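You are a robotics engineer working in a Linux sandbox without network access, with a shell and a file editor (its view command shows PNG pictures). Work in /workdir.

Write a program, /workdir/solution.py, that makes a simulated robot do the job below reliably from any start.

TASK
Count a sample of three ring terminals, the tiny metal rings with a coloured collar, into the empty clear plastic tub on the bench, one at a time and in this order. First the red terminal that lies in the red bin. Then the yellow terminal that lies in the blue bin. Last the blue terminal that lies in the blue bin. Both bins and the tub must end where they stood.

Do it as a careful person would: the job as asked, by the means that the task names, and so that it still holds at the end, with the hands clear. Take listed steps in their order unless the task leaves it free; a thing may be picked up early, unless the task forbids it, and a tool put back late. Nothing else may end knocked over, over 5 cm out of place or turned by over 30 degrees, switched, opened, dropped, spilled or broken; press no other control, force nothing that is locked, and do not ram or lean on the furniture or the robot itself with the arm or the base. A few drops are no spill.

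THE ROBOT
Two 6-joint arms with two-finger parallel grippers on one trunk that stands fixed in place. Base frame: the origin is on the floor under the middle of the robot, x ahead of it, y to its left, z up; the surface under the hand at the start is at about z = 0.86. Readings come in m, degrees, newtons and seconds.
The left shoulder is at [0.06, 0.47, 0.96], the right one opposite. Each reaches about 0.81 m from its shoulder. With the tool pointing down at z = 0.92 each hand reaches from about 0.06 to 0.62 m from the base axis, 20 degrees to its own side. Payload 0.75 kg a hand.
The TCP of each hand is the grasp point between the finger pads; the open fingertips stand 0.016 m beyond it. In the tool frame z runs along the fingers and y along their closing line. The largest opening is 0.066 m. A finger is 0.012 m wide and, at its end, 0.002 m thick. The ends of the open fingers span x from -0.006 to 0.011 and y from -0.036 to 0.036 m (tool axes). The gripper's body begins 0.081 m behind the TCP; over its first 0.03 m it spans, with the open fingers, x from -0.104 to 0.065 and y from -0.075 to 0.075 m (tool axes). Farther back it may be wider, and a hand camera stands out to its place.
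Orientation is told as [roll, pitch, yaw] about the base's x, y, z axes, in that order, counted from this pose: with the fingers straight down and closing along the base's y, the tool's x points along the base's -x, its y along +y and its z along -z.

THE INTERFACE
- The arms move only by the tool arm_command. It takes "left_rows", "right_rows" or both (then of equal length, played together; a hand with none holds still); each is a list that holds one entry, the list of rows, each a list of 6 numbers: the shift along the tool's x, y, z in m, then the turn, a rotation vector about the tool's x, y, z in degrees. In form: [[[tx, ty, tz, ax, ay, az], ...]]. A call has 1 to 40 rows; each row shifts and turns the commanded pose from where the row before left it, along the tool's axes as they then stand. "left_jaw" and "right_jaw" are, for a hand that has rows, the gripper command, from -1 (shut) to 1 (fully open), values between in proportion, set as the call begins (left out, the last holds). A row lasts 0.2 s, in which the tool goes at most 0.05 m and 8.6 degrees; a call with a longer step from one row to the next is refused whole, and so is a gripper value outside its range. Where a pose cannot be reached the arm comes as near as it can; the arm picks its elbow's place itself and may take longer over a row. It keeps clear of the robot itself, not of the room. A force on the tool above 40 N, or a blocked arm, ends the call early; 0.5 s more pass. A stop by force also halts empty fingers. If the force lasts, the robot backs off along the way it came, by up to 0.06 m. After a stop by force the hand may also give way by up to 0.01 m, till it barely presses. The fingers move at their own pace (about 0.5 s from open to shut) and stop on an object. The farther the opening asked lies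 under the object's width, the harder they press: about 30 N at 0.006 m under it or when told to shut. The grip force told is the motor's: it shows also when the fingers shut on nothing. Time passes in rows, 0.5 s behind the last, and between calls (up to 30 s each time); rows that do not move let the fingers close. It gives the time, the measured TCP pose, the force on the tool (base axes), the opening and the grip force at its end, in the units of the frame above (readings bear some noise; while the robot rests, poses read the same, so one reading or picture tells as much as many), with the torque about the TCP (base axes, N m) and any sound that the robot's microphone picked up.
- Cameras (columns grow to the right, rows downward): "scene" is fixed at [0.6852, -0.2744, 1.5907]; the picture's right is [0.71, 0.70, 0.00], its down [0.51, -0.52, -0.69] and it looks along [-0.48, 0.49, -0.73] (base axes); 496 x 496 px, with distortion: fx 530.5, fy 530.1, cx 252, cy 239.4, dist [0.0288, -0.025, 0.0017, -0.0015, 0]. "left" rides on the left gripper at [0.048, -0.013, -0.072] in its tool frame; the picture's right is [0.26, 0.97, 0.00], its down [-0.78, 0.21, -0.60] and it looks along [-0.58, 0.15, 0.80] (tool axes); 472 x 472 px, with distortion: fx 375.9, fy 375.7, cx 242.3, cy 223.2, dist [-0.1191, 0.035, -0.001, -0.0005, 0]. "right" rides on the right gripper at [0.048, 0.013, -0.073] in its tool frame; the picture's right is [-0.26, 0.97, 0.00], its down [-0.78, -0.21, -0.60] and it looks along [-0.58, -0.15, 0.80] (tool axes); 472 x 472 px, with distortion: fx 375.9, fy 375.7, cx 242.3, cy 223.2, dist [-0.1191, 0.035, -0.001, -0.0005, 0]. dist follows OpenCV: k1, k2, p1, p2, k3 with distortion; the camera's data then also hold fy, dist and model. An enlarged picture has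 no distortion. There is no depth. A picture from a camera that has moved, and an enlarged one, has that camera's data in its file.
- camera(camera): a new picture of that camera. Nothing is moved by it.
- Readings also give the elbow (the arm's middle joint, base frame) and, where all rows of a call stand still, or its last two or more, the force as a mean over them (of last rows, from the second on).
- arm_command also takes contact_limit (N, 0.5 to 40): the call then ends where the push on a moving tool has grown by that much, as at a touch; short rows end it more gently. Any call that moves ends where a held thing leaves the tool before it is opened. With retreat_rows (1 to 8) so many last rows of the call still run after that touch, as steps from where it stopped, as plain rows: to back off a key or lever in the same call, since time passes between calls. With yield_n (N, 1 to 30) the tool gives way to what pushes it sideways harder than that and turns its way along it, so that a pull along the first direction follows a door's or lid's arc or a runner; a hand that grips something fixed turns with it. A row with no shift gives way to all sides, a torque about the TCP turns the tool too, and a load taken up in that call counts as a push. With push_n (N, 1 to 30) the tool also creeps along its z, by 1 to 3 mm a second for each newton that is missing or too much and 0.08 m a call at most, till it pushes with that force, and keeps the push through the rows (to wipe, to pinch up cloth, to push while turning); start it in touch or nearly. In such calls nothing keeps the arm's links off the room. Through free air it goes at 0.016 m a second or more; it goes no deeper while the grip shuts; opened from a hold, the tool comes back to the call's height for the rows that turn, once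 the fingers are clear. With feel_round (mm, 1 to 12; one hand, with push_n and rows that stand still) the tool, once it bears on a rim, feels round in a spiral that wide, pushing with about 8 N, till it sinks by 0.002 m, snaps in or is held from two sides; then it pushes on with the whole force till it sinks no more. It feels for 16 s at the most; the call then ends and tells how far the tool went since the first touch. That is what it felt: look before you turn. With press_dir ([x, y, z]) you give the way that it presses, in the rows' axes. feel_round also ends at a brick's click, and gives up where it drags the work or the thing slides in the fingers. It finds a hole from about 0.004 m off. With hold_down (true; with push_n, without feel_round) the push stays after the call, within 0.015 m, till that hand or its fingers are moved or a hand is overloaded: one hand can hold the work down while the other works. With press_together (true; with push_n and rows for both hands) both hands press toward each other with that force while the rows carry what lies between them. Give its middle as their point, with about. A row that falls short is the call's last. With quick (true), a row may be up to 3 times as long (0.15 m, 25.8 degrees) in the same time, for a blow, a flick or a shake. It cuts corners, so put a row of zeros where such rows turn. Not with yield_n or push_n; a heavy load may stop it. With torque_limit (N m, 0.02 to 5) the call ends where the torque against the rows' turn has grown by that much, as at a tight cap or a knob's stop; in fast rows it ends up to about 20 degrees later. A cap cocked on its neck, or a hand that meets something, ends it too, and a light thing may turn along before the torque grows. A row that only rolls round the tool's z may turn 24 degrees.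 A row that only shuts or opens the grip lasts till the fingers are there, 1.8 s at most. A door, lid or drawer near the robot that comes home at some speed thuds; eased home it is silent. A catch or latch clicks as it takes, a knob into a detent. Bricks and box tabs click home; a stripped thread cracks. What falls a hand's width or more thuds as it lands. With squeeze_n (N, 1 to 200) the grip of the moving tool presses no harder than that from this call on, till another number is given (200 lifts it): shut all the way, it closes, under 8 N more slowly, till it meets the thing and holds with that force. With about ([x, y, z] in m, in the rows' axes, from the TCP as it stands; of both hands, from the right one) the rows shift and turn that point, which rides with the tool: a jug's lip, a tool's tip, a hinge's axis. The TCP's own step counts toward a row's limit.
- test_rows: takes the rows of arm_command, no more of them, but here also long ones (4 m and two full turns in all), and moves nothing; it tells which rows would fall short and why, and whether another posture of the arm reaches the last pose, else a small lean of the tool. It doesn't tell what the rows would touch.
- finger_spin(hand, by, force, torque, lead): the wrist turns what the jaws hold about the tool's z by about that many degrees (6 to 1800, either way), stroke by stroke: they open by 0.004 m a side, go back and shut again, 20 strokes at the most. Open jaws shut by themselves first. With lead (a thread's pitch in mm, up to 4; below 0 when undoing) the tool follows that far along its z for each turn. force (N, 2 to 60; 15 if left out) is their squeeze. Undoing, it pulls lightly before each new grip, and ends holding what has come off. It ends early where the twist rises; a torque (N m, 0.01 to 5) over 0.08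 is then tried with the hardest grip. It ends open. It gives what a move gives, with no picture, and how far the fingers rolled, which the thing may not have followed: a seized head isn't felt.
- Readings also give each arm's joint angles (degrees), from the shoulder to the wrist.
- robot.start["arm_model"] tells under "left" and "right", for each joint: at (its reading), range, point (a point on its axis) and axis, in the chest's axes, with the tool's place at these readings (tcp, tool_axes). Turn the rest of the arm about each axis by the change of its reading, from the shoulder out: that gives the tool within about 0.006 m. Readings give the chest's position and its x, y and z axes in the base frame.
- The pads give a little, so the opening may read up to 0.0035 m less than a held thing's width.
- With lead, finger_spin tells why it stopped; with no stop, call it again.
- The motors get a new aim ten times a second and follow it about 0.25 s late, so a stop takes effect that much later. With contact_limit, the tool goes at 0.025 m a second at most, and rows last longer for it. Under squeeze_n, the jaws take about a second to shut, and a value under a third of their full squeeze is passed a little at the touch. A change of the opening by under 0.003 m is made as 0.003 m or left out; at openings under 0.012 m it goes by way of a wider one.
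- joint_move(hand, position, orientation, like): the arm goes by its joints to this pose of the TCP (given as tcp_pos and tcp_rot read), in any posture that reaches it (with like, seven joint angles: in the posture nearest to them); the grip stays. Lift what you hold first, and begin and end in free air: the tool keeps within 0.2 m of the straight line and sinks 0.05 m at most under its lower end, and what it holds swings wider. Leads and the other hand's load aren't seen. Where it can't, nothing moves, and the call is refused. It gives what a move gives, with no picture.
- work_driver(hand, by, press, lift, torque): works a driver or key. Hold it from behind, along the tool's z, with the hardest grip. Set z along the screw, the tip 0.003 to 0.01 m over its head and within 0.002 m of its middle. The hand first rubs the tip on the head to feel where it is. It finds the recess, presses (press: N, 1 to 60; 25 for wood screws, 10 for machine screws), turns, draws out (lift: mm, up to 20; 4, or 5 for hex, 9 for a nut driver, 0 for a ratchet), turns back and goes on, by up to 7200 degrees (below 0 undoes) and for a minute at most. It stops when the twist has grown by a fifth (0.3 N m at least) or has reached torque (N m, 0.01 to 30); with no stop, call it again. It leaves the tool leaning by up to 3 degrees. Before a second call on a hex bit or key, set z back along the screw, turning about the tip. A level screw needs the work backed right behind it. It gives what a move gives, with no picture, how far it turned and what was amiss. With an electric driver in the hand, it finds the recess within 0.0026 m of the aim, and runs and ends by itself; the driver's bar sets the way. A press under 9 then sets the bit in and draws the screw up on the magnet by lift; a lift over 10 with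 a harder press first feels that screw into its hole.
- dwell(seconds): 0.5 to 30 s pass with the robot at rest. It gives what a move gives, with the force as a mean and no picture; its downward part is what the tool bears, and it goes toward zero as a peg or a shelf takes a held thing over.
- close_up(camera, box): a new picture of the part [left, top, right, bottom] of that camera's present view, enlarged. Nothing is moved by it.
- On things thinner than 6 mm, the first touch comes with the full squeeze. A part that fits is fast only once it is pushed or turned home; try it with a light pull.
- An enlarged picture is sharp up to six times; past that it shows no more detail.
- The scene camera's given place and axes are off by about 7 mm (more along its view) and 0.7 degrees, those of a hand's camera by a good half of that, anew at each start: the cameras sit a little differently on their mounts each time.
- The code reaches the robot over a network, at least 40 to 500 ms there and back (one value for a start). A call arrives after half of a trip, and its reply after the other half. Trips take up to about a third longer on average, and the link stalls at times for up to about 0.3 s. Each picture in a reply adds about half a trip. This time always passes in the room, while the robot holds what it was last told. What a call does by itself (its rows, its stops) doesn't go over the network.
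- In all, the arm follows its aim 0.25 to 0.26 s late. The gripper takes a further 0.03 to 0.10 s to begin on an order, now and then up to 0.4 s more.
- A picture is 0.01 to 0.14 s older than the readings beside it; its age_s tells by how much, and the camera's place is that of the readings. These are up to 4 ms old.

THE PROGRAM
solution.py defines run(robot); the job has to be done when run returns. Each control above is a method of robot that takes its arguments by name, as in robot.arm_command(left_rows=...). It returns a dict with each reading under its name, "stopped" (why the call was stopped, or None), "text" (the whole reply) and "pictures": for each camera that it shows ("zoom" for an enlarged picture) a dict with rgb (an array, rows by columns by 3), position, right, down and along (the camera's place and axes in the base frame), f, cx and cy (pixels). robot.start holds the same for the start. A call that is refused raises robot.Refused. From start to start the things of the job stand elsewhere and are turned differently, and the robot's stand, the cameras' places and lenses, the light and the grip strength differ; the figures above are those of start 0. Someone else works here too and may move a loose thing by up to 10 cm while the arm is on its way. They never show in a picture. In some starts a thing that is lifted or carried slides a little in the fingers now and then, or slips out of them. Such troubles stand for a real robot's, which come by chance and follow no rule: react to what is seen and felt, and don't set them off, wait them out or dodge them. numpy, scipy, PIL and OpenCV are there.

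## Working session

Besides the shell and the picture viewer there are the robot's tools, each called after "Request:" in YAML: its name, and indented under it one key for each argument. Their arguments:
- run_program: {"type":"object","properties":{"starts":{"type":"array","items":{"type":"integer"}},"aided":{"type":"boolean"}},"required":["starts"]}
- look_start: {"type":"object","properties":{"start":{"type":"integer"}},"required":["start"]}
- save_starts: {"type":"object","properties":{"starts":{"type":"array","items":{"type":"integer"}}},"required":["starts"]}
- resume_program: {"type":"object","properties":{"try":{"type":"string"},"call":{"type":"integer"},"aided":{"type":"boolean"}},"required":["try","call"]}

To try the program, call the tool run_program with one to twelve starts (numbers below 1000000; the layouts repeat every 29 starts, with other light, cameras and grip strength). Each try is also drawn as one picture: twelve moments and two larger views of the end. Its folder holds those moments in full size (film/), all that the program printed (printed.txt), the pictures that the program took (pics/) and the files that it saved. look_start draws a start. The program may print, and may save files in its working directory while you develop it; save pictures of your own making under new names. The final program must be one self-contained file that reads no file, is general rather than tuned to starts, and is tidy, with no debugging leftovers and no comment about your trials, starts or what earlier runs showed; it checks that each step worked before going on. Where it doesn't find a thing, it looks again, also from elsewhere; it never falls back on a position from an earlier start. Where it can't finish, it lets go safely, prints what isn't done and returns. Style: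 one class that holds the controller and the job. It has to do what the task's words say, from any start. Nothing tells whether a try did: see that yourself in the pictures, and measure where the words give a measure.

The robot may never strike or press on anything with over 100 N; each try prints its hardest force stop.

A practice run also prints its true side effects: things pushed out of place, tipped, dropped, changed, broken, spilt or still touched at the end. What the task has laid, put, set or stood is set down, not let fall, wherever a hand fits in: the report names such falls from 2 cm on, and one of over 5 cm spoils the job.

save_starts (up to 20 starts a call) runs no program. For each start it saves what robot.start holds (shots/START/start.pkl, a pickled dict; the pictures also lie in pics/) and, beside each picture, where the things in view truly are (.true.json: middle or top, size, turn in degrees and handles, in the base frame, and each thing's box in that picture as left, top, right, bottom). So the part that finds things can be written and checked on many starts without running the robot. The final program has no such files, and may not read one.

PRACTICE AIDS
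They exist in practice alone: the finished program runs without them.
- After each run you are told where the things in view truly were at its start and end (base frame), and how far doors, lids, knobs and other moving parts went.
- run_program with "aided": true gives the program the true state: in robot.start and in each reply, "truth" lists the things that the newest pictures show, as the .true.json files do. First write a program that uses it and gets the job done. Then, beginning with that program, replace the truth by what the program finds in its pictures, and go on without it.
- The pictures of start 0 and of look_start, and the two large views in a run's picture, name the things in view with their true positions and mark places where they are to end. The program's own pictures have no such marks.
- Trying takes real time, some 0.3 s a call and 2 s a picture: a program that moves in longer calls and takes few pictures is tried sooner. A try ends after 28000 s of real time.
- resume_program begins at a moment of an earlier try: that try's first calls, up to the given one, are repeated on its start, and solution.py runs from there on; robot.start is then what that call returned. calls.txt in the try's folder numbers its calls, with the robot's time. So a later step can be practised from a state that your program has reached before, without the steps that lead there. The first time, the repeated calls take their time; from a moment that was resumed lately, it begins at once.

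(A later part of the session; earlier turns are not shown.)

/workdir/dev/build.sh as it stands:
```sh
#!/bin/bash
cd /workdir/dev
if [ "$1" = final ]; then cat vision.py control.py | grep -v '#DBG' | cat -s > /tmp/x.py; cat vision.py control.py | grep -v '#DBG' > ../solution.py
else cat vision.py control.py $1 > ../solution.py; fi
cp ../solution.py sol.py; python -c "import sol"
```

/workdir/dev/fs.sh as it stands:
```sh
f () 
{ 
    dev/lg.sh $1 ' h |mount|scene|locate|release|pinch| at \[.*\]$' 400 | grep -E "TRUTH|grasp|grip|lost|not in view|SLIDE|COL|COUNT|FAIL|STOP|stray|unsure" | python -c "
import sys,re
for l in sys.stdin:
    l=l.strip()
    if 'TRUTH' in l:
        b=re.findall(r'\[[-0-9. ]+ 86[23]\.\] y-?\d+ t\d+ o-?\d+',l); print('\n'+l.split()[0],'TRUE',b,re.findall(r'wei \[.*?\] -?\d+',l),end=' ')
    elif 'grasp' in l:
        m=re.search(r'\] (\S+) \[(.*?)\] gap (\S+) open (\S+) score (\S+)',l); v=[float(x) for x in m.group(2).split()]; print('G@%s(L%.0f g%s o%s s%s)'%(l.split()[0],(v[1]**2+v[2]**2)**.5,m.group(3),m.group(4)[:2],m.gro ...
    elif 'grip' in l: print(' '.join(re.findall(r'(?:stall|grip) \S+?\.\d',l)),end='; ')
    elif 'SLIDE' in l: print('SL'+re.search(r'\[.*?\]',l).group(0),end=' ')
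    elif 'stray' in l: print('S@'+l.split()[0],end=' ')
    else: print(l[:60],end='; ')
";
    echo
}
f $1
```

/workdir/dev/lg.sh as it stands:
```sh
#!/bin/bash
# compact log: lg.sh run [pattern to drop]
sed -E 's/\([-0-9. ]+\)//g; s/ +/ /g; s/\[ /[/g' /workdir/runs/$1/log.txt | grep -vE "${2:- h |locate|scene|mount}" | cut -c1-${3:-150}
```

Request:
run_program:
  starts: [6,15,38,47]
  aided: true

```text
start 6: the program ran to its end; ended at 970 s after 561 calls; force stops 0; side effects: none; picture: runs/043_start6/film.png
truly, at the start (base frame, m): ring terminal middle [0.421, 0.22, 0.867], turned -90.0 degrees; weighing tub middle [0.397, 0.039, 0.89], turned 18.0 degrees; ring terminal middle [0.42, -0.24, 0.867], turned -90.0 degrees; ring terminal middle [0.42, -0.2, 0.867], turned -90.0 degrees; blue COUNT bin middle [0.42, -0.22, 0.905], turned -90.0 degrees; red REJECTS bin middle [0.42, 0.22, 0.905], turned -90.0 degrees; sleeved busbar middle [0.585, -0.235, 0.869], turned -92.0 degrees; sleeved busbar middle [0.637, -0.235, 0.869], turned -92.0 degrees
truly, at the end (base frame, m): ring terminal middle [0.392, 0.057, 0.867], turned 0.0 degrees; weighing tub middle [0.399, 0.051, 0.89], turned 16.0 degrees; ring terminal middle [0.358, 0.059, 0.867], turned 170.0 degrees; ring terminal middle [0.375, 0.049, 0.867], turned 11.0 degrees; red REJECTS bin middle [0.42, 0.224, 0.905], turned -91.0 degrees; blue COUNT bin middle [0.419, -0.22, 0.905], turned -90.0 degrees; test splice middle [0.577, 0.45, 0.868], turned -94.0 degrees; sponge middle [0.61, -0.41, 0.876]; digital scale tare button middle [0.614, -0.655, 0.879], slid to -0.0 (shut 0.0, open 0.002)
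truly, parts that move: press ram slides from 0 (shut) to 38 (open) mm: -0 at the start, -0 to -0 on the way, -0 at the end; press lever turns from 0 (shut) to 70 (open) degrees: -0 at the start, -0 to -0 on the way, -0 at the end; counter reset button slides from 0 (shut) to 3 (open) mm: -0 at the start, -0 to -0 on the way, -0 at the end; oven tray slides from 0 (shut) to 165 (open) mm: 0 at the start, 0 to 0 on the way, 0 at the end; oven temperature dial turns from 0 (shut) to 240 (open) degrees: 0 at the start, 0 to 0 on the way, 0 at the end; oven switch turns from -25 (shut) to 25 (open) degrees: -25 at the start, -25 to -25 on the way, -25 at the end; printer switch turns from -25 (shut) to 25 (open) degrees: -25 at the start, -25 to -25 on the way, -25 at the end; print button slides from 0 (shut) to 3 (open) mm: -0 at the start, -0 to -0 on the way, -0 at the end
The red terminal is in the tub.
The yellow terminal is in the tub.
The blue terminal is in the tub.

start 15: the program ran to its end; ended at 1171 s after 529 calls; force stops 0; side effects: none; picture: runs/043_start15/film.png
truly, at the start (base frame, m): ring terminal middle [0.32, 0.32, 0.867], turned -90.0 degrees; weighing tub middle [0.28, 0.148, 0.89], turned -168.0 degrees; ring terminal middle [0.32, -0.14, 0.867], turned -90.0 degrees; ring terminal middle [0.32, -0.1, 0.867], turned -90.0 degrees; blue COUNT bin middle [0.32, -0.12, 0.905], turned -90.0 degrees; red REJECTS bin middle [0.32, 0.32, 0.905], turned -90.0 degrees; sleeved busbar middle [0.485, -0.135, 0.869], turned -92.0 degrees; press lever middle [0.568, 0.394, 1.14], turned to -0.0 degrees (shut 0.0, open 70.0); sleeved busbar middle [0.537, -0.135, 0.869], turned -92.0 degrees; test splice middle [0.477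, 0.4, 0.868], turned -89.0 degrees; sleeved busbar middle [0.589, -0.135, 0.869], turned -87.0 degrees; sponge middle [0.51, -0.31, 0.876]; oven temperature dial middle [0.675, 0.015, 0.96], turned to 0.0 degrees (shut 0.0, open 240.0)
truly, at the end (base frame, m): ring terminal middle [0.278, 0.148, 0.867], turned -169.0 degrees; weighing tub middle [0.284, 0.147, 0.89], turned -168.0 degrees; ring terminal middle [0.302, 0.149, 0.867], turned -166.0 degrees; ring terminal middle [0.539, -0.004, 0.863], turned 94.0 degrees; red REJECTS bin middle [0.319, 0.32, 0.905], turned -90.0 degrees; test splice middle [0.477, 0.55, 0.868], turned -94.0 degrees; test splice middle [0.477, 0.4, 0.868], turned -89.0 degrees; digital scale tare button middle [0.514, -0.555, 0.879], slid to -0.0 (shut 0.0, open 0.002); rubber stamp middle [0.52, -0.67, 0.899], turned -85.0 degrees; sponge middle [0.51, -0.31, 0.876]; digital scale middle [0.6, -0.5, 0.869], turned -90.0 degrees; blue COUNT bin middle [0.32, -0.12, 0.905], turned -90.0 degrees
truly, parts that move: press lever turns from 0 (shut) to 70 (open) degrees: -0 at the start, -0 to -0 on the way, -0 at the end; oven temperature dial turns from 0 (shut) to 240 (open) degrees: 0 at the start, 0 to 0 on the way, 0 at the end; digital scale tare button slides from 0 (shut) to 2 (open) mm: -0 at the start, -0 to -0 on the way, -0 at the end; press ram slides from 0 (shut) to 38 (open) mm: -0 at the start, -0 to -0 on the way, -0 at the end; counter reset button slides from 0 (shut) to 3 (open) mm: -0 at the start, -0 to -0 on the way, -0 at the end; oven tray slides from 0 (shut) to 165 (open) mm: 0 at the start, 0 to 0 on the way, 0 at the end; oven switch turns from -25 (shut) to 25 (open) degrees: -25 at the start, -25 to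 -25 on the way, -25 at the end; printer switch turns from -25 (shut) to 25 (open) degrees: -25 at the start, -25 to -25 on the way, -25 at the end
The red terminal is in the tub.
The yellow terminal is in the tub.
The blue terminal is not in the tub.

start 38: the program ran to its end; ended at 1225 s after 653 calls; force stops 0; side effects: none; picture: runs/043_start38/film.png
truly, at the start (base frame, m): ring terminal middle [0.32, 0.27, 0.867], turned -90.0 degrees; weighing tub middle [0.281, 0.014, 0.89], turned 97.0 degrees; ring terminal middle [0.32, -0.19, 0.867], turned -90.0 degrees; ring terminal middle [0.32, -0.15, 0.867], turned -90.0 degrees; blue COUNT bin middle [0.32, -0.17, 0.905], turned -90.0 degrees; red REJECTS bin middle [0.32, 0.27, 0.905], turned -90.0 degrees; sleeved busbar middle [0.485, -0.185, 0.869], turned -92.0 degrees; sleeved busbar middle [0.537, -0.185, 0.869], turned -92.0 degrees; sponge middle [0.51, -0.36, 0.876]; sleeved busbar middle [0.589, -0.185, 0.869], turned -87.0 degrees; press lever middle [0.568, 0.344, 1.14], turned to -0.0 degrees (shut 0.0, open 70.0); test splice middle [0.477, 0.35, 0.868], turned -89.0 degrees; oven temperature dial middle [0.675, -0.035, 0.96], turned to 0.0 degrees (shut 0.0, open 240.0); oven switch middle [0.679, -0.062, 0.902], turned to -25.0 degrees (shut -25.0, open 25.0)
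truly, at the end (base frame, m): ring terminal middle [0.287, 0.017, 0.867], turned -66.0 degrees; weighing tub middle [0.278, 0.018, 0.89], turned 113.0 degrees; ring terminal middle [0.262, 0.028, 0.867], turned 114.0 degrees; ring terminal middle [0.286, -0.003, 0.867], turned -65.0 degrees; red REJECTS bin middle [0.32, 0.27, 0.905], turned -90.0 degrees; digital scale tare button middle [0.514, -0.605, 0.879], slid to -0.0 (shut 0.0, open 0.002); test splice middle [0.477, 0.35, 0.868], turned -89.0 degrees; sponge middle [0.51, -0.36, 0.876]; rubber stamp middle [0.52, -0.72, 0.899], turned -85.0 degrees; blue COUNT bin middle [0.319, -0.174, 0.905], turned -89.0 degrees; digital scale middle [0.6, -0.55, 0.869], turned -90.0 degrees
truly, parts that move: press lever turns from 0 (shut) to 70 (open) degrees: -0 at the start, -0 to -0 on the way, -0 at the end; oven temperature dial turns from 0 (shut) to 240 (open) degrees: 0 at the start, 0 to 0 on the way, 0 at the end; oven switch turns from -25 (shut) to 25 (open) degrees: -25 at the start, -25 to -25 on the way, -25 at the end; press ram slides from 0 (shut) to 38 (open) mm: -0 at the start, -0 to -0 on the way, -0 at the end; counter reset button slides from 0 (shut) to 3 (open) mm: -0 at the start, -0 to -0 on the way, -0 at the end; oven tray slides from 0 (shut) to 165 (open) mm: 0 at the start, 0 to 0 on the way, 0 at the end; digital scale tare button slides from 0 (shut) to 2 (open) mm: -0 at the start, -0 to -0 on the way, -0 at the end; printer switch turns from -25 (shut) to 25 (open) degrees: -25 at the start, -25 to -25 on the way, -25 at the end
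The red terminal is in the tub.
The yellow terminal is in the tub.
The blue terminal is in the tub.

start 47: the program ran to its end; ended at 834 s after 515 calls; force stops 0; side effects: none; picture: runs/043_start47/film.png
truly, at the start (base frame, m): ring terminal middle [0.421, 0.27, 0.867], turned -90.0 degrees; weighing tub middle [0.36, 0.028, 0.89], turned -107.0 degrees; ring terminal middle [0.42, -0.19, 0.867], turned -90.0 degrees; ring terminal middle [0.42, -0.15, 0.867], turned -90.0 degrees; blue COUNT bin middle [0.42, -0.17, 0.905], turned -90.0 degrees; red REJECTS bin middle [0.42, 0.27, 0.905], turned -90.0 degrees; sleeved busbar middle [0.585, -0.185, 0.869], turned -92.0 degrees; sleeved busbar middle [0.637, -0.185, 0.869], turned -92.0 degrees; sponge middle [0.61, -0.36, 0.876]; sleeved busbar middle [0.689, -0.185, 0.869], turned -87.0 degrees
truly, at the end (base frame, m): ring terminal middle [0.362, 0.03, 0.867], turned 79.0 degrees; weighing tub middle [0.359, 0.03, 0.89], turned -104.0 degrees; ring terminal middle [0.361, 0.01, 0.867], turned 70.0 degrees; ring terminal middle [0.36, 0.068, 0.867], turned -102.0 degrees; red REJECTS bin middle [0.42, 0.27, 0.905], turned -90.0 degrees; blue COUNT bin middle [0.423, -0.177, 0.905], turned -89.0 degrees; digital scale tare button middle [0.614, -0.605, 0.879], slid to -0.0 (shut 0.0, open 0.002); sponge middle [0.61, -0.36, 0.876]
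truly, parts that move: press ram slides from 0 (shut) to 38 (open) mm: -0 at the start, -0 to -0 on the way, -0 at the end; press lever turns from 0 (shut) to 70 (open) degrees: -0 at the start, -0 to -0 on the way, -0 at the end; digital scale tare button slides from 0 (shut) to 2 (open) mm: -0 at the start, -0 to -0 on the way, -0 at the end; counter reset button slides from 0 (shut) to 3 (open) mm: -0 at the start, -0 to -0 on the way, -0 at the end; oven tray slides from 0 (shut) to 165 (open) mm: 0 at the start, 0 to 0 on the way, 0 at the end; oven temperature dial turns from 0 (shut) to 240 (open) degrees: 0 at the start, 0 to 0 on the way, 0 at the end; oven switch turns from -25 (shut) to 25 (open) degrees: -25 at the start, -25 to -25 on the way, -25 at the end; printer switch turns from -25 (shut) to 25 (open) degrees: -25 at the start, -25 to -25 on the way, -25 at the end
The red terminal is in the tub.
The yellow terminal is in the tub.
The blue terminal is in the tub.
```

```bash
cd /workdir; dev/fs.sh 043_start15 | tail -5 | cut -c1-900; dev/lg.sh 043_start15 ' h |mount|scene|locate|scan' 170 | grep -A22 "COLOUR blue"; grep -c STOP runs/043_start*/log.txt
```

```text
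71 TRUE ['[391. 198. 863.] y119 t0 o53'] ['wei [280. 148.] -168'] S@83 G@91(L12 g10.3 o18 s4.3) grip 6.4; 
141 TRUE ['[279. 65. 863.] y-58 t135 o49'] ['wei [280. 148.] -168'] S@155 SL[-30.4 -29.8 -0. ] SL[0.4 0.6 0. ] G@192(L39 g0.5 o13 s-33.4) grip 6.1; 257 COUNTED red [-6.2 -7.2 4. ]; SL[32.9 29.4 0. ] SL[-0.9 1.6 0. ] 287 COLOUR yellow; G@296(L0 g12.5 o18 s9.5) 316 lost sight at 20.0; G@325(L6 g7.8 o18 s6.6) grip 6.1; 
373 TRUE ['[288. -12. 863.] y11 t0 o124'] ['wei [281. 146.] -168'] S@387 SL[-19.8 -33.2 -0. ] SL[-0.7 -1.8 -0. ] G@441(L15 g10.5 o18 s5.9) grip 6.1; 
495 TRUE ['[338. 212. 863.] y1 t0 o62'] ['wei [262. 114.] -167'] S@508 G@516(L0 g9.1 o18 s7.9) grip 6.1; 586 COUNTED yellow [17.4 5.7 4. ]; SL[22.1 33.9 0. ] SL[-2.9 0.5 0. ] 620 COLOUR blue; G@628(L0 g12.5 o18 s9.5) grip 6.2; 
673 TRUE ['[539. -4. 863.] y94 t135 o234'] ['wei [284. 147.] -168'] 1163 FAILED found no blue terminal that can be taken; 
620 COLOUR blue
628 grasp [-5.1 18.2 4. ] 0.0 [2.7 0. 0. ] gap 12.5 open 18.0 score 9.5
654 at [-0.5 -0.4 -0.8] [-0.4 -0.3 0. ]656 grip 6.2
656 DROP [381.7 -37.5 857.5]
673 TRUTH [278. 148. 867.] y-169 t135 o-30 [302. 149. 867.] y-166 t0 o-30 [539. -4. 863.] y94 t135 o234 | wei [284. 147.] -168 blu [320. -120.] -90 red [319. 320.] -90
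1163 FAILED found no blue terminal that can be taken
runs/043_start15/log.txt:0
runs/043_start38/log.txt:0
runs/043_start47/log.txt:0
runs/043_start6/log.txt:0
```

View /workdir/runs/043_start15/film.png

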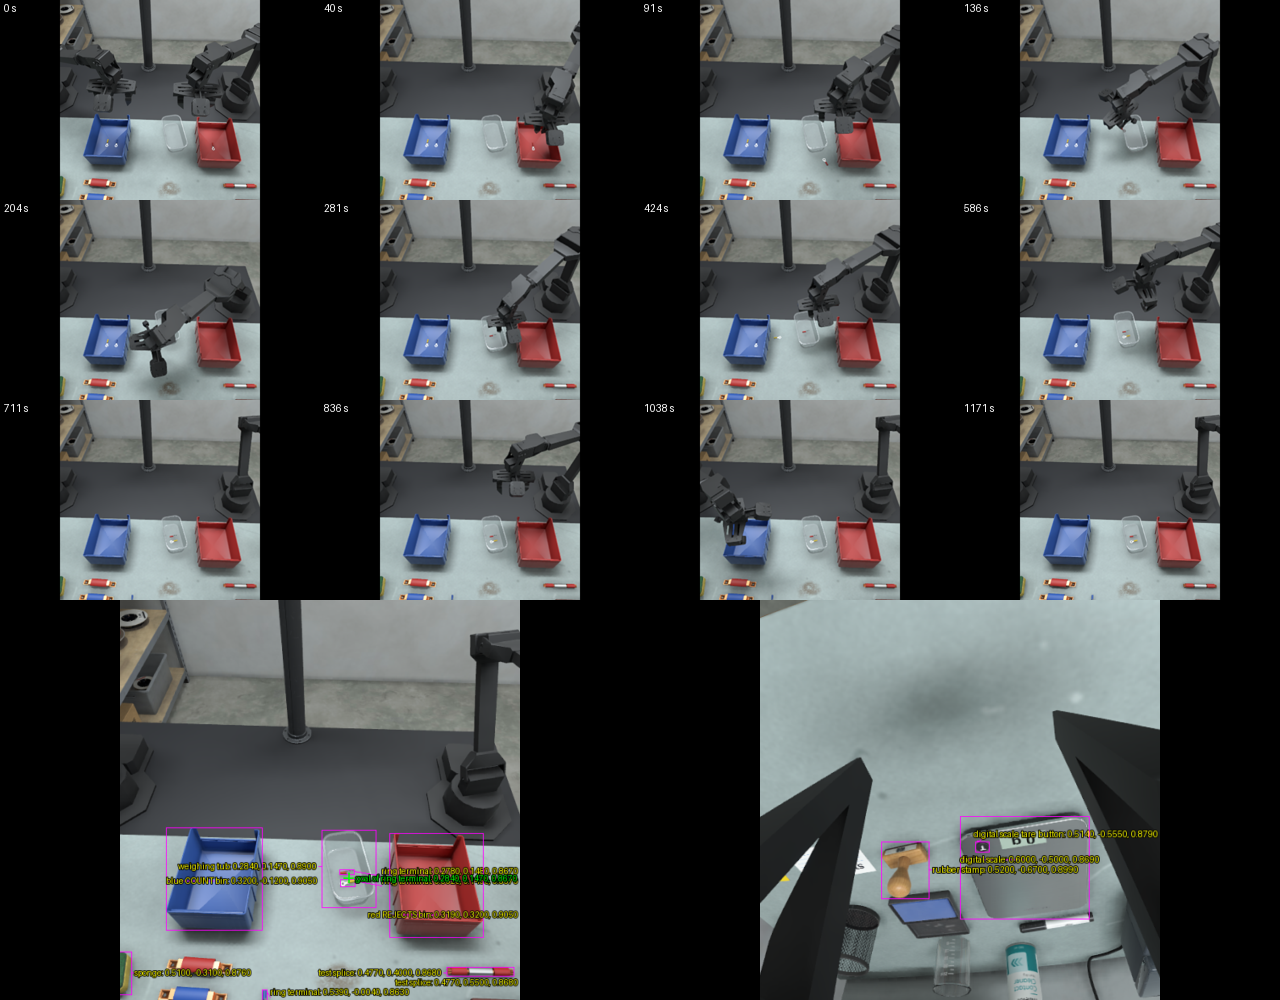

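```bash
cd /workdir/dev; ./build.sh; cp control.py control_043.py; tail -3 ../solution.py
```

```text
def run(robot):
    TerminalCounter(robot).run()
```

Request:
run_program:
  starts: [96,97,98,99,100,101,102,103,104,105,106]

```text
start 96: the program ran to its end; ended at 322 s after 171 calls; force stops 0; side effects: none; picture: runs/044_start96/film.png
truly, at the start (base frame, m): ring terminal middle [0.321, 0.27, 0.867], turned -90.0 degrees; weighing tub middle [0.281, 0.014, 0.89], turned 97.0 degrees; ring terminal middle [0.32, -0.19, 0.867], turned -90.0 degrees; ring terminal middle [0.32, -0.15, 0.867], turned -90.0 degrees; blue COUNT bin middle [0.32, -0.17, 0.905], turned -90.0 degrees; red REJECTS bin middle [0.32, 0.27, 0.905], turned -90.0 degrees; sleeved busbar middle [0.485, -0.185, 0.869], turned -92.0 degrees; sleeved busbar middle [0.537, -0.185, 0.869], turned -92.0 degrees; press lever middle [0.568, 0.344, 1.14], turned to -0.0 degrees (shut 0.0, open 70.0); test splice middle [0.477, 0.35, 0.868], turned -89.0 degrees; sleeved busbar middle [0.589, -0.185, 0.869], turned -87.0 degrees; press ram middle [0.565, 0.38, 1.015], slid to -0.0 (shut 0.0, open 0.038); sponge middle [0.51, -0.36, 0.876]; oven temperature dial middle [0.675, -0.035, 0.96], turned to 0.0 degrees (shut 0.0, open 240.0)
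truly, at the end (base frame, m): ring terminal middle [0.284, 0.017, 0.867], turned -81.0 degrees; weighing tub middle [0.279, 0.017, 0.89], turned 97.0 degrees; ring terminal middle [0.286, -0.004, 0.867], turned -84.0 degrees; ring terminal middle [0.28, 0.037, 0.867], turned -84.0 degrees; test splice middle [0.477, 0.5, 0.868], turned -94.0 degrees; red REJECTS bin middle [0.32, 0.27, 0.905], turned -90.0 degrees; digital scale tare button middle [0.514, -0.605, 0.879], slid to -0.0 (shut 0.0, open 0.002); press ram middle [0.565, 0.38, 1.015], slid to -0.0 (shut 0.0, open 0.038); test splice middle [0.477, 0.35, 0.868], turned -89.0 degrees; press lever middle [0.568, 0.344, 1.14], turned to -0.0 degrees (shut 0.0, open 70.0); sponge middle [0.51, -0.36, 0.876]; rubber stamp middle [0.52, -0.72, 0.899], turned -85.0 degrees; blue COUNT bin middle [0.319, -0.171, 0.905], turned -90.0 degrees; digital scale middle [0.6, -0.55, 0.869], turned -90.0 degrees
truly, parts that move: press lever turns from 0 (shut) to 70 (open) degrees: -0 at the start, -0 to -0 on the way, -0 at the end; press ram slides from 0 (shut) to 38 (open) mm: -0 at the start, -0 to -0 on the way, -0 at the end; oven temperature dial turns from 0 (shut) to 240 (open) degrees: 0 at the start, 0 to 0 on the way, 0 at the end; counter reset button slides from 0 (shut) to 3 (open) mm: -0 at the start, -0 to -0 on the way, -0 at the end; oven tray slides from 0 (shut) to 165 (open) mm: 0 at the start, 0 to 0 on the way, 0 at the end; oven switch turns from -25 (shut) to 25 (open) degrees: -25 at the start, -25 to -25 on the way, -25 at the end; digital scale tare button slides from 0 (shut) to 2 (open) mm: -0 at the start, -0 to -0 on the way, -0 at the end
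The red terminal is in the tub.
The yellow terminal is in the tub.
The blue terminal is in the tub.

start 97: the program ran to its end; ended at 284 s after 168 calls; force stops 0; side effects: none; picture: runs/044_start97/film.png
truly, at the start (base frame, m): ring terminal middle [0.37, 0.27, 0.867], turned -90.0 degrees; weighing tub middle [0.307, 0.007, 0.89], turned 102.0 degrees; ring terminal middle [0.37, -0.19, 0.867], turned -90.0 degrees; ring terminal middle [0.37, -0.15, 0.867], turned -90.0 degrees; blue COUNT bin middle [0.37, -0.17, 0.905], turned -90.0 degrees; red REJECTS bin middle [0.37, 0.27, 0.905], turned -90.0 degrees; sleeved busbar middle [0.535, -0.185, 0.869], turned -92.0 degrees; sleeved busbar middle [0.587, -0.185, 0.869], turned -92.0 degrees; press lever middle [0.618, 0.344, 1.14], turned to -0.0 degrees (shut 0.0, open 70.0); test splice middle [0.527, 0.35, 0.868], turned -89.0 degrees; press ram middle [0.615, 0.38, 1.015], slid to -0.0 (shut 0.0, open 0.038)
truly, at the end (base frame, m): ring terminal middle [0.309, 0.019, 0.867], turned -77.0 degrees; weighing tub middle [0.306, 0.008, 0.89], turned 102.0 degrees; ring terminal middle [0.309, -0.002, 0.867], turned -77.0 degrees; ring terminal middle [0.316, -0.021, 0.867], turned -78.0 degrees; red REJECTS bin middle [0.37, 0.27, 0.905], turned -90.0 degrees; test splice middle [0.527, 0.5, 0.868], turned -94.0 degrees; counter reset button middle [0.559, 0.645, 0.897], slid to -0.0 (shut 0.0, open 0.003); test splice middle [0.527, 0.35, 0.868], turned -89.0 degrees; digital scale tare button middle [0.564, -0.605, 0.879], slid to -0.0 (shut 0.0, open 0.002); press ram middle [0.615, 0.38, 1.015], slid to -0.0 (shut 0.0, open 0.038); sponge middle [0.56, -0.36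, 0.876]; press lever middle [0.618, 0.344, 1.14], turned to -0.0 degrees (shut 0.0, open 70.0); blue COUNT bin middle [0.37, -0.169, 0.905], turned -90.0 degrees; rubber stamp middle [0.57, -0.72, 0.899], turned -85.0 degrees
truly, parts that move: press lever turns from 0 (shut) to 70 (open) degrees: -0 at the start, -0 to -0 on the way, -0 at the end; press ram slides from 0 (shut) to 38 (open) mm: -0 at the start, -0 to -0 on the way, -0 at the end; counter reset button slides from 0 (shut) to 3 (open) mm: -0 at the start, -0 to -0 on the way, -0 at the end; digital scale tare button slides from 0 (shut) to 2 (open) mm: -0 at the start, -0 to -0 on the way, -0 at the end; oven tray slides from 0 (shut) to 165 (open) mm: 0 at the start, 0 to 0 on the way, 0 at the end; oven temperature dial turns from 0 (shut) to 240 (open) degrees: 0 at the start, 0 to 0 on the way, 0 at the end; oven switch turns from -25 (shut) to 25 (open) degrees: -25 at the start, -25 to -25 on the way, -25 at the end
The red terminal is in the tub.
The yellow terminal is in the tub.
The blue terminal is in the tub.

start 98: the program ran to its end; ended at 323 s after 183 calls; force stops 0; side effects: none; picture: runs/044_start98/film.png
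truly, at the start (base frame, m): ring terminal middle [0.37, 0.22, 0.867], turned -90.0 degrees; weighing tub middle [0.327, 0.033, 0.89], turned -152.0 degrees; ring terminal middle [0.37, -0.24, 0.867], turned -90.0 degrees; ring terminal middle [0.37, -0.2, 0.867], turned -90.0 degrees; blue COUNT bin middle [0.37, -0.22, 0.905], turned -90.0 degrees; red REJECTS bin middle [0.37, 0.22, 0.905], turned -90.0 degrees; sleeved busbar middle [0.535, -0.235, 0.869], turned -92.0 degrees; sleeved busbar middle [0.587, -0.235, 0.869], turned -92.0 degrees; sleeved busbar middle [0.639, -0.235, 0.869], turned -87.0 degrees; press lever middle [0.618, 0.294, 1.14], turned to -0.0 degrees (shut 0.0, open 70.0); sponge middle [0.56, -0.41, 0.876]; press ram middle [0.615, 0.33, 1.015], slid to -0.0 (shut 0.0, open 0.038); oven temperature dial middle [0.725, -0.085, 0.96], turned to 0.0 degrees (shut 0.0, open 240.0)
truly, at the end (base frame, m): ring terminal middle [0.329, 0.029, 0.867], turned -153.0 degrees; weighing tub middle [0.328, 0.035, 0.89], turned -152.0 degrees; ring terminal middle [0.311, 0.025, 0.867], turned -153.0 degrees; ring terminal middle [0.293, 0.019, 0.867], turned 28.0 degrees; blue COUNT bin middle [0.371, -0.22, 0.905], turned -90.0 degrees; red REJECTS bin middle [0.37, 0.22, 0.905], turned -90.0 degrees; sponge middle [0.56, -0.41, 0.876]; digital scale tare button middle [0.564, -0.655, 0.879], slid to -0.0 (shut 0.0, open 0.002); press lever middle [0.618, 0.294, 1.14], turned to -0.0 degrees (shut 0.0, open 70.0); sleeved busbar middle [0.535, -0.235, 0.869], turned -92.0 degrees
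truly, parts that move: press lever turns from 0 (shut) to 70 (open) degrees: -0 at the start, -0 to -0 on the way, -0 at the end; press ram slides from 0 (shut) to 38 (open) mm: -0 at the start, -0 to -0 on the way, -0 at the end; oven temperature dial turns from 0 (shut) to 240 (open) degrees: 0 at the start, 0 to 0 on the way, 0 at the end; digital scale tare button slides from 0 (shut) to 2 (open) mm: -0 at the start, -0 to -0 on the way, -0 at the end; oven tray slides from 0 (shut) to 165 (open) mm: 0 at the start, 0 to 0 on the way, 0 at the end; oven switch turns from -25 (shut) to 25 (open) degrees: -25 at the start, -25 to -25 on the way, -25 at the end; printer switch turns from -25 (shut) to 25 (open) degrees: -25 at the start, -25 to -25 on the way, -25 at the end; print button slides from 0 (shut) to 3 (open) mm: -0 at the start, -0 to -0 on the way, -0 at the end
The red terminal is in the tub.
The yellow terminal is in the tub.
The blue terminal is in the tub.

start 99: the program ran to its end; ended at 307 s after 207 calls; force stops 0; side effects: none; picture: runs/044_start99/film.png
truly, at the start (base frame, m): ring terminal middle [0.421, 0.32, 0.867], turned -90.0 degrees; weighing tub middle [0.356, 0.057, 0.89], turned -144.0 degrees; ring terminal middle [0.42, -0.14, 0.867], turned -90.0 degrees; ring terminal middle [0.42, -0.1, 0.867], turned -90.0 degrees; blue COUNT bin middle [0.42, -0.12, 0.905], turned -90.0 degrees; red REJECTS bin middle [0.42, 0.32, 0.905], turned -90.0 degrees; sleeved busbar middle [0.585, -0.135, 0.869], turned -92.0 degrees; press lever middle [0.668, 0.394, 1.14], turned to -0.0 degrees (shut 0.0, open 70.0); test splice middle [0.577, 0.4, 0.868], turned -89.0 degrees; sleeved busbar middle [0.637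, -0.135, 0.869], turned -92.0 degrees; press ram middle [0.665, 0.43, 1.015], slid to -0.0 (shut 0.0, open 0.038)
truly, at the end (base frame, m): ring terminal middle [0.365, 0.063, 0.867], turned -151.0 degrees; weighing tub middle [0.352, 0.053, 0.89], turned -144.0 degrees; ring terminal middle [0.34, 0.04, 0.867], turned -144.0 degrees; ring terminal middle [0.347, 0.054, 0.867], turned 26.0 degrees; red REJECTS bin middle [0.42, 0.32, 0.905], turned -90.0 degrees; test splice middle [0.577, 0.4, 0.868], turned -89.0 degrees; digital scale tare button middle [0.614, -0.555, 0.879], slid to -0.0 (shut 0.0, open 0.002); rubber stamp middle [0.62, -0.67, 0.899], turned -85.0 degrees
truly, parts that move: press lever turns from 0 (shut) to 70 (open) degrees: -0 at the start, -0 to -0 on the way, -0 at the end; press ram slides from 0 (shut) to 38 (open) mm: -0 at the start, -0 to -0 on the way, -0 at the end; digital scale tare button slides from 0 (shut) to 2 (open) mm: -0 at the start, -0 to -0 on the way, -0 at the end; counter reset button slides from 0 (shut) to 3 (open) mm: -0 at the start, -0 to -0 on the way, -0 at the end; oven tray slides from 0 (shut) to 165 (open) mm: 0 at the start, 0 to 0 on the way, 0 at the end; oven temperature dial turns from 0 (shut) to 240 (open) degrees: 0 at the start, 0 to 0 on the way, 0 at the end; oven switch turns from -25 (shut) to 25 (open) degrees: -25 at the start, -25 to -25 on the way, -25 at the end; printer switch turns from -25 (shut) to 25 (open) degrees: -25 at the start, -25 to -25 on the way, -25 at the end
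The red terminal is in the tub.
The yellow terminal is in the tub.
The blue terminal is in the tub.

start 100: the program ran to its end; ended at 350 s after 205 calls; force stops 0; side effects: none; picture: runs/044_start100/film.png
truly, at the start (base frame, m): ring terminal middle [0.37, 0.32, 0.867], turned -90.0 degrees; weighing tub middle [0.306, 0.085, 0.89], turned -52.0 degrees; ring terminal middle [0.37, -0.14, 0.867], turned -90.0 degrees; ring terminal middle [0.37, -0.1, 0.867], turned -90.0 degrees; blue COUNT bin middle [0.37, -0.12, 0.905], turned -90.0 degrees; red REJECTS bin middle [0.37, 0.32, 0.905], turned -90.0 degrees; sleeved busbar middle [0.535, -0.135, 0.869], turned -92.0 degrees; press lever middle [0.618, 0.394, 1.14], turned to -0.0 degrees (shut 0.0, open 70.0); sleeved busbar middle [0.587, -0.135, 0.869], turned -92.0 degrees; press ram middle [0.615, 0.43, 1.015], slid to -0.0 (shut 0.0, open 0.038); sleeved busbar middle [0.639, -0.135, 0.869], turned -87.0 degrees; sponge middle [0.56, -0.31, 0.876]
truly, at the end (base frame, m): ring terminal middle [0.3, 0.083, 0.867], turned 127.0 degrees; weighing tub middle [0.306, 0.086, 0.89], turned -52.0 degrees; ring terminal middle [0.333, 0.07, 0.867], turned -48.0 degrees; ring terminal middle [0.318, 0.079, 0.867], turned 125.0 degrees; red REJECTS bin middle [0.37, 0.32, 0.905], turned -90.0 degrees; digital scale tare button middle [0.564, -0.555, 0.879], slid to -0.0 (shut 0.0, open 0.002); press lever middle [0.618, 0.394, 1.14], turned to -0.0 degrees (shut 0.0, open 70.0); rubber stamp middle [0.57, -0.67, 0.899], turned -85.0 degrees; digital scale middle [0.65, -0.5, 0.869], turned -90.0 degrees
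truly, parts that move: press lever turns from 0 (shut) to 70 (open) degrees: -0 at the start, -0 to -0 on the way, -0 at the end; press ram slides from 0 (shut) to 38 (open) mm: -0 at the start, -0 to -0 on the way, -0 at the end; counter reset button slides from 0 (shut) to 3 (open) mm: -0 at the start, -0 to -0 on the way, -0 at the end; oven tray slides from 0 (shut) to 165 (open) mm: 0 at the start, 0 to 0 on the way, 0 at the end; oven switch turns from -25 (shut) to 25 (open) degrees: -25 at the start, -25 to -25 on the way, -25 at the end; oven temperature dial turns from 0 (shut) to 240 (open) degrees: 0 at the start, 0 to 0 on the way, 0 at the end; printer switch turns from -25 (shut) to 25 (open) degrees: -25 at the start, -25 to -25 on the way, -25 at the end; print button slides from 0 (shut) to 3 (open) mm: -0 at the start, -0 to -0 on the way, -0 at the end
The red terminal is in the tub.
The yellow terminal is in the tub.
The blue terminal is in the tub.

start 101: the program ran to its end; ended at 273 s after 171 calls; force stops 0; side effects: none; picture: runs/044_start101/film.png
truly, at the start (base frame, m): ring terminal middle [0.371, 0.32, 0.867], turned -90.0 degrees; weighing tub middle [0.315, 0.042, 0.89], turned -23.0 degrees; ring terminal middle [0.37, -0.14, 0.867], turned -90.0 degrees; ring terminal middle [0.37, -0.1, 0.867], turned -90.0 degrees; blue COUNT bin middle [0.37, -0.12, 0.905], turned -90.0 degrees; red REJECTS bin middle [0.37, 0.32, 0.905], turned -90.0 degrees; sleeved busbar middle [0.535, -0.135, 0.869], turned -92.0 degrees; sleeved busbar middle [0.587, -0.135, 0.869], turned -92.0 degrees; sponge middle [0.56, -0.31, 0.876]; sleeved busbar middle [0.639, -0.135, 0.869], turned -87.0 degrees; press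 lever middle [0.618, 0.394, 1.14], turned to -0.0 degrees (shut 0.0, open 70.0)
truly, at the end (base frame, m): ring terminal middle [0.312, 0.039, 0.867], turned 158.0 degrees; weighing tub middle [0.314, 0.041, 0.89], turned -22.0 degrees; ring terminal middle [0.29, 0.064, 0.867], turned -22.0 degrees; ring terminal middle [0.339, 0.046, 0.867], turned -23.0 degrees; red REJECTS bin middle [0.37, 0.32, 0.905], turned -90.0 degrees; digital scale tare button middle [0.564, -0.555, 0.879], slid to -0.0 (shut 0.0, open 0.002); press lever middle [0.618, 0.394, 1.14], turned to -0.0 degrees (shut 0.0, open 70.0); rubber stamp middle [0.57, -0.67, 0.899], turned -85.0 degrees; sponge middle [0.56, -0.31, 0.876]
truly, parts that move: press lever turns from 0 (shut) to 70 (open) degrees: -0 at the start, -0 to -0 on the way, -0 at the end; press ram slides from 0 (shut) to 38 (open) mm: -0 at the start, -0 to -0 on the way, -0 at the end; digital scale tare button slides from 0 (shut) to 2 (open) mm: -0 at the start, -0 to -0 on the way, -0 at the end; oven tray slides from 0 (shut) to 165 (open) mm: 0 at the start, 0 to 0 on the way, 0 at the end; oven temperature dial turns from 0 (shut) to 240 (open) degrees: 0 at the start, 0 to 0 on the way, 0 at the end; oven switch turns from -25 (shut) to 25 (open) degrees: -25 at the start, -25 to -25 on the way, -25 at the end; printer switch turns from -25 (shut) to 25 (open) degrees: -25 at the start, -25 to -25 on the way, -25 at the end; print button slides from 0 (shut) to 3 (open) mm: -0 at the start, -0 to -0 on the way, -0 at the end
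The red terminal is in the tub.
The yellow terminal is in the tub.
The blue terminal is in the tub.

start 102: the program ran to its end; ended at 321 s after 172 calls; force stops 0; side effects: none; picture: runs/044_start102/film.png
truly, at the start (base frame, m): ring terminal middle [0.32, 0.32, 0.867], turned -90.0 degrees; weighing tub middle [0.28, 0.148, 0.89], turned -168.0 degrees; ring terminal middle [0.32, -0.14, 0.867], turned -90.0 degrees; ring terminal middle [0.32, -0.1, 0.867], turned -90.0 degrees; blue COUNT bin middle [0.32, -0.12, 0.905], turned -90.0 degrees; red REJECTS bin middle [0.32, 0.32, 0.905], turned -90.0 degrees; sleeved busbar middle [0.485, -0.135, 0.869], turned -92.0 degrees; press lever middle [0.568, 0.394, 1.14], turned to -0.0 degrees (shut 0.0, open 70.0); sleeved busbar middle [0.537, -0.135, 0.869], turned -92.0 degrees; test splice middle [0.477, 0.4, 0.868], turned -89.0 degrees; sleeved busbar middle [0.589, -0.135, 0.869], turned -87.0 degrees; sponge middle [0.51, -0.31, 0.876]; oven temperature dial middle [0.675, 0.015, 0.96], turned to 0.0 degrees (shut 0.0, open 240.0); oven tray middle [0.72, 0.177, 0.925], slid to 0.0 (shut 0.0, open 0.165)
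truly, at the end (base frame, m): ring terminal middle [0.28, 0.142, 0.867], turned -166.0 degrees; weighing tub middle [0.279, 0.147, 0.89], turned -168.0 degrees; ring terminal middle [0.256, 0.156, 0.867], turned -170.0 degrees; ring terminal middle [0.301, 0.153, 0.867], turned 145.0 degrees; red REJECTS bin middle [0.32, 0.32, 0.905], turned -90.0 degrees; test splice middle [0.477, 0.55, 0.868], turned -94.0 degrees; digital scale tare button middle [0.514, -0.555, 0.879], slid to -0.0 (shut 0.0, open 0.002); test splice middle [0.477, 0.4, 0.868], turned -89.0 degrees; rubber stamp middle [0.52, -0.67, 0.899], turned -85.0 degrees; sponge middle [0.51, -0.31, 0.876]; digital scale middle [0.6, -0.5, 0.869], turned -90.0 degrees; blue COUNT bin middle [0.319, -0.12, 0.905], turned -90.0 degrees
truly, parts that move: press lever turns from 0 (shut) to 70 (open) degrees: -0 at the start, -0 to -0 on the way, -0 at the end; oven temperature dial turns from 0 (shut) to 240 (open) degrees: 0 at the start, 0 to 0 on the way, 0 at the end; oven tray slides from 0 (shut) to 165 (open) mm: 0 at the start, 0 to 0 on the way, 0 at the end; press ram slides from 0 (shut) to 38 (open) mm: -0 at the start, -0 to -0 on the way, -0 at the end; counter reset button slides from 0 (shut) to 3 (open) mm: -0 at the start, -0 to -0 on the way, -0 at the end; oven switch turns from -25 (shut) to 25 (open) degrees: -25 at the start, -25 to -25 on the way, -25 at the end; digital scale tare button slides from 0 (shut) to 2 (open) mm: -0 at the start, -0 to -0 on the way, -0 at the end; printer switch turns from -25 (shut) to 25 (open) degrees: -25 at the start, -25 to -25 on the way, -25 at the end
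The red terminal is in the tub.
The yellow terminal is in the tub.
The blue terminal is in the tub.

start 103: the program ran to its end; ended at 418 s after 270 calls; force stops 0; side effects: none; picture: runs/044_start103/film.png
truly, at the start (base frame, m): ring terminal middle [0.42, 0.27, 0.867], turned -90.0 degrees; weighing tub middle [0.372, 0.068, 0.89], turned 174.0 degrees; ring terminal middle [0.42, -0.19, 0.867], turned -90.0 degrees; ring terminal middle [0.42, -0.15, 0.867], turned -90.0 degrees; blue COUNT bin middle [0.42, -0.17, 0.905], turned -90.0 degrees; red REJECTS bin middle [0.42, 0.27, 0.905], turned -90.0 degrees; sleeved busbar middle [0.585, -0.185, 0.869], turned -92.0 degrees; sleeved busbar middle [0.637, -0.185, 0.869], turned -92.0 degrees
truly, at the end (base frame, m): ring terminal middle [0.372, 0.062, 0.867], turned 173.0 degrees; weighing tub middle [0.372, 0.068, 0.89], turned 174.0 degrees; ring terminal middle [0.351, 0.071, 0.867], turned 176.0 degrees; ring terminal middle [0.394, 0.073, 0.867], turned 173.0 degrees; red REJECTS bin middle [0.42, 0.27, 0.905], turned -90.0 degrees; test splice middle [0.577, 0.5, 0.868], turned -94.0 degrees; digital scale tare button middle [0.614, -0.605, 0.879], slid to -0.0 (shut 0.0, open 0.002); blue COUNT bin middle [0.429, -0.172, 0.905], turned -89.0 degrees; sponge middle [0.61, -0.36, 0.876]
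truly, parts that move: press lever turns from 0 (shut) to 70 (open) degrees: -0 at the start, -0 to -0 on the way, -0 at the end; oven temperature dial turns from 0 (shut) to 240 (open) degrees: 0 at the start, 0 to 0 on the way, 0 at the end; press ram slides from 0 (shut) to 38 (open) mm: -0 at the start, -0 to -0 on the way, -0 at the end; counter reset button slides from 0 (shut) to 3 (open) mm: -0 at the start, -0 to -0 on the way, -0 at the end; oven tray slides from 0 (shut) to 165 (open) mm: 0 at the start, 0 to 0 on the way, 0 at the end; oven switch turns from -25 (shut) to 25 (open) degrees: -25 at the start, -25 to -25 on the way, -25 at the end; digital scale tare button slides from 0 (shut) to 2 (open) mm: -0 at the start, -0 to -0 on the way, -0 at the end; printer switch turns from -25 (shut) to 25 (open) degrees: -25 at the start, -25 to -25 on the way, -25 at the end
The red terminal is in the tub.
The yellow terminal is in the tub.
The blue terminal is in the tub.

start 104: the program ran to its end; ended at 258 s after 165 calls; force stops 0; side effects: none; picture: runs/044_start104/film.png
truly, at the start (base frame, m): ring terminal middle [0.37, 0.22, 0.867], turned -90.0 degrees; weighing tub middle [0.348, -0.011, 0.89], turned -86.0 degrees; ring terminal middle [0.37, -0.24, 0.867], turned -90.0 degrees; ring terminal middle [0.37, -0.2, 0.867], turned -90.0 degrees; blue COUNT bin middle [0.37, -0.22, 0.905], turned -90.0 degrees; red REJECTS bin middle [0.37, 0.22, 0.905], turned -90.0 degrees; sleeved busbar middle [0.535, -0.235, 0.869], turned -92.0 degrees; sleeved busbar middle [0.587, -0.235, 0.869], turned -92.0 degrees; press lever middle [0.618, 0.294, 1.14], turned to -0.0 degrees (shut 0.0, open 70.0); sleeved busbar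 middle [0.639, -0.235, 0.869], turned -87.0 degrees; press ram middle [0.615, 0.33, 1.015], slid to -0.0 (shut 0.0, open 0.038); sponge middle [0.56, -0.41, 0.876]
truly, at the end (base frame, m): ring terminal middle [0.352, -0.013, 0.867], turned -85.0 degrees; weighing tub middle [0.347, -0.015, 0.89], turned -87.0 degrees; ring terminal middle [0.353, -0.036, 0.867], turned -87.0 degrees; blue COUNT bin middle [0.369, -0.221, 0.905], turned -90.0 degrees; red REJECTS bin middle [0.369, 0.221, 0.905], turned -90.0 degrees; sponge middle [0.56, -0.41, 0.876]; digital scale tare button middle [0.564, -0.655, 0.879], slid to -0.0 (shut 0.0, open 0.002)
truly, parts that move: press lever turns from 0 (shut) to 70 (open) degrees: -0 at the start, -0 to -0 on the way, -0 at the end; press ram slides from 0 (shut) to 38 (open) mm: -0 at the start, -0 to -0 on the way, -0 at the end; counter reset button slides from 0 (shut) to 3 (open) mm: -0 at the start, -0 to -0 on the way, -0 at the end; oven tray slides from 0 (shut) to 165 (open) mm: 0 at the start, 0 to 0 on the way, 0 at the end; oven temperature dial turns from 0 (shut) to 240 (open) degrees: 0 at the start, 0 to 0 on the way, 0 at the end; oven switch turns from -25 (shut) to 25 (open) degrees: -25 at the start, -25 to -25 on the way, -25 at the end; printer switch turns from -25 (shut) to 25 (open) degrees: -25 at the start, -25 to -25 on the way, -25 at the end; print button slides from 0 (shut) to 3 (open) mm: -0 at the start, -0 to -0 on the way, -0 at the end
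The red terminal is in the tub.
The yellow terminal is in the tub.
The blue terminal is in the tub.

start 105: the program ran to its end; ended at 314 s after 188 calls; force stops 0; side effects: none; picture: runs/044_start105/film.png
truly, at the start (base frame, m): ring terminal middle [0.421, 0.27, 0.867], turned -90.0 degrees; weighing tub middle [0.36, 0.028, 0.89], turned -107.0 degrees; ring terminal middle [0.42, -0.19, 0.867], turned -90.0 degrees; ring terminal middle [0.42, -0.15, 0.867], turned -90.0 degrees; blue COUNT bin middle [0.42, -0.17, 0.905], turned -90.0 degrees; red REJECTS bin middle [0.42, 0.27, 0.905], turned -90.0 degrees; sleeved busbar middle [0.585, -0.185, 0.869], turned -92.0 degrees
truly, at the end (base frame, m): ring terminal middle [0.368, 0.031, 0.867], turned -107.0 degrees; weighing tub middle [0.36, 0.028, 0.89], turned -107.0 degrees; ring terminal middle [0.355, 0.028, 0.867], turned 71.0 degrees; ring terminal middle [0.345, 0.003, 0.867], turned 73.0 degrees; red REJECTS bin middle [0.419, 0.269, 0.905], turned -90.0 degrees; test splice middle [0.577, 0.5, 0.868], turned -94.0 degrees; test splice middle [0.577, 0.35, 0.868], turned -89.0 degrees; digital scale tare button middle [0.614, -0.605, 0.879], slid to -0.0 (shut 0.0, open 0.002); blue COUNT bin middle [0.422, -0.166, 0.905], turned -91.0 degrees; sponge middle [0.61, -0.36, 0.876]
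truly, parts that move: counter reset button slides from 0 (shut) to 3 (open) mm: -0 at the start, -0 to -0 on the way, -0 at the end; press ram slides from 0 (shut) to 38 (open) mm: -0 at the start, -0 to -0 on the way, -0 at the end; press lever turns from 0 (shut) to 70 (open) degrees: -0 at the start, -0 to -0 on the way, -0 at the end; digital scale tare button slides from 0 (shut) to 2 (open) mm: -0 at the start, -0 to -0 on the way, -0 at the end; oven tray slides from 0 (shut) to 165 (open) mm: 0 at the start, 0 to 0 on the way, 0 at the end; oven temperature dial turns from 0 (shut) to 240 (open) degrees: 0 at the start, 0 to 0 on the way, 0 at the end; oven switch turns from -25 (shut) to 25 (open) degrees: -25 at the start, -25 to -25 on the way, -25 at the end; printer switch turns from -25 (shut) to 25 (open) degrees: -25 at the start, -25 to -25 on the way, -25 at the end
The red terminal is in the tub.
The yellow terminal is in the tub.
The blue terminal is in the tub.

start 106: the program ran to its end; ended at 257 s after 171 calls; force stops 0; side effects: none; picture: runs/044_start106/film.png
truly, at the start (base frame, m): ring terminal middle [0.37, 0.27, 0.867], turned -90.0 degrees; weighing tub middle [0.333, 0.036, 0.89], turned -128.0 degrees; ring terminal middle [0.37, -0.19, 0.867], turned -90.0 degrees; ring terminal middle [0.37, -0.15, 0.867], turned -90.0 degrees; blue COUNT bin middle [0.37, -0.17, 0.905], turned -90.0 degrees; red REJECTS bin middle [0.37, 0.27, 0.905], turned -90.0 degrees; sleeved busbar middle [0.535, -0.185, 0.869], turned -92.0 degrees; sleeved busbar middle [0.587, -0.185, 0.869], turned -92.0 degrees; sponge middle [0.56, -0.36, 0.876]; sleeved busbar middle [0.639, -0.185, 0.869], turned -87.0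 degrees; press lever middle [0.618, 0.344, 1.14], turned to -0.0 degrees (shut 0.0, open 70.0); test splice middle [0.527, 0.35, 0.868], turned -89.0 degrees; press ram middle [0.615, 0.38, 1.015], slid to -0.0 (shut 0.0, open 0.038)
truly, at the end (base frame, m): ring terminal middle [0.337, 0.033, 0.867], turned -126.0 degrees; weighing tub middle [0.334, 0.037, 0.89], turned -128.0 degrees; ring terminal middle [0.318, 0.022, 0.867], turned 52.0 degrees; ring terminal middle [0.303, 0.01, 0.867], turned 52.0 degrees; red REJECTS bin middle [0.37, 0.269, 0.905], turned -90.0 degrees; test splice middle [0.527, 0.35, 0.868], turned -89.0 degrees; digital scale tare button middle [0.564, -0.605, 0.879], slid to -0.0 (shut 0.0, open 0.002); sponge middle [0.56, -0.36, 0.876]; blue COUNT bin middle [0.369, -0.171, 0.905], turned -90.0 degrees; rubber stamp middle [0.57, -0.72, 0.899], turned -85.0 degrees
truly, parts that move: press lever turns from 0 (shut) to 70 (open) degrees: -0 at the start, -0 to -0 on the way, -0 at the end; press ram slides from 0 (shut) to 38 (open) mm: -0 at the start, -0 to -0 on the way, -0 at the end; counter reset button slides from 0 (shut) to 3 (open) mm: -0 at the start, -0 to -0 on the way, -0 at the end; oven tray slides from 0 (shut) to 165 (open) mm: 0 at the start, 0 to 0 on the way, 0 at the end; oven temperature dial turns from 0 (shut) to 240 (open) degrees: 0 at the start, 0 to 0 on the way, 0 at the end; oven switch turns from -25 (shut) to 25 (open) degrees: -25 at the start, -25 to -25 on the way, -25 at the end; printer switch turns from -25 (shut) to 25 (open) degrees: -25 at the start, -25 to -25 on the way, -25 at the end; print button slides from 0 (shut) to 3 (open) mm: -0 at the start, -0 to -0 on the way, -0 at the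 end
The red terminal is in the tub.
The yellow terminal is in the tub.
The blue terminal is in the tub.
```

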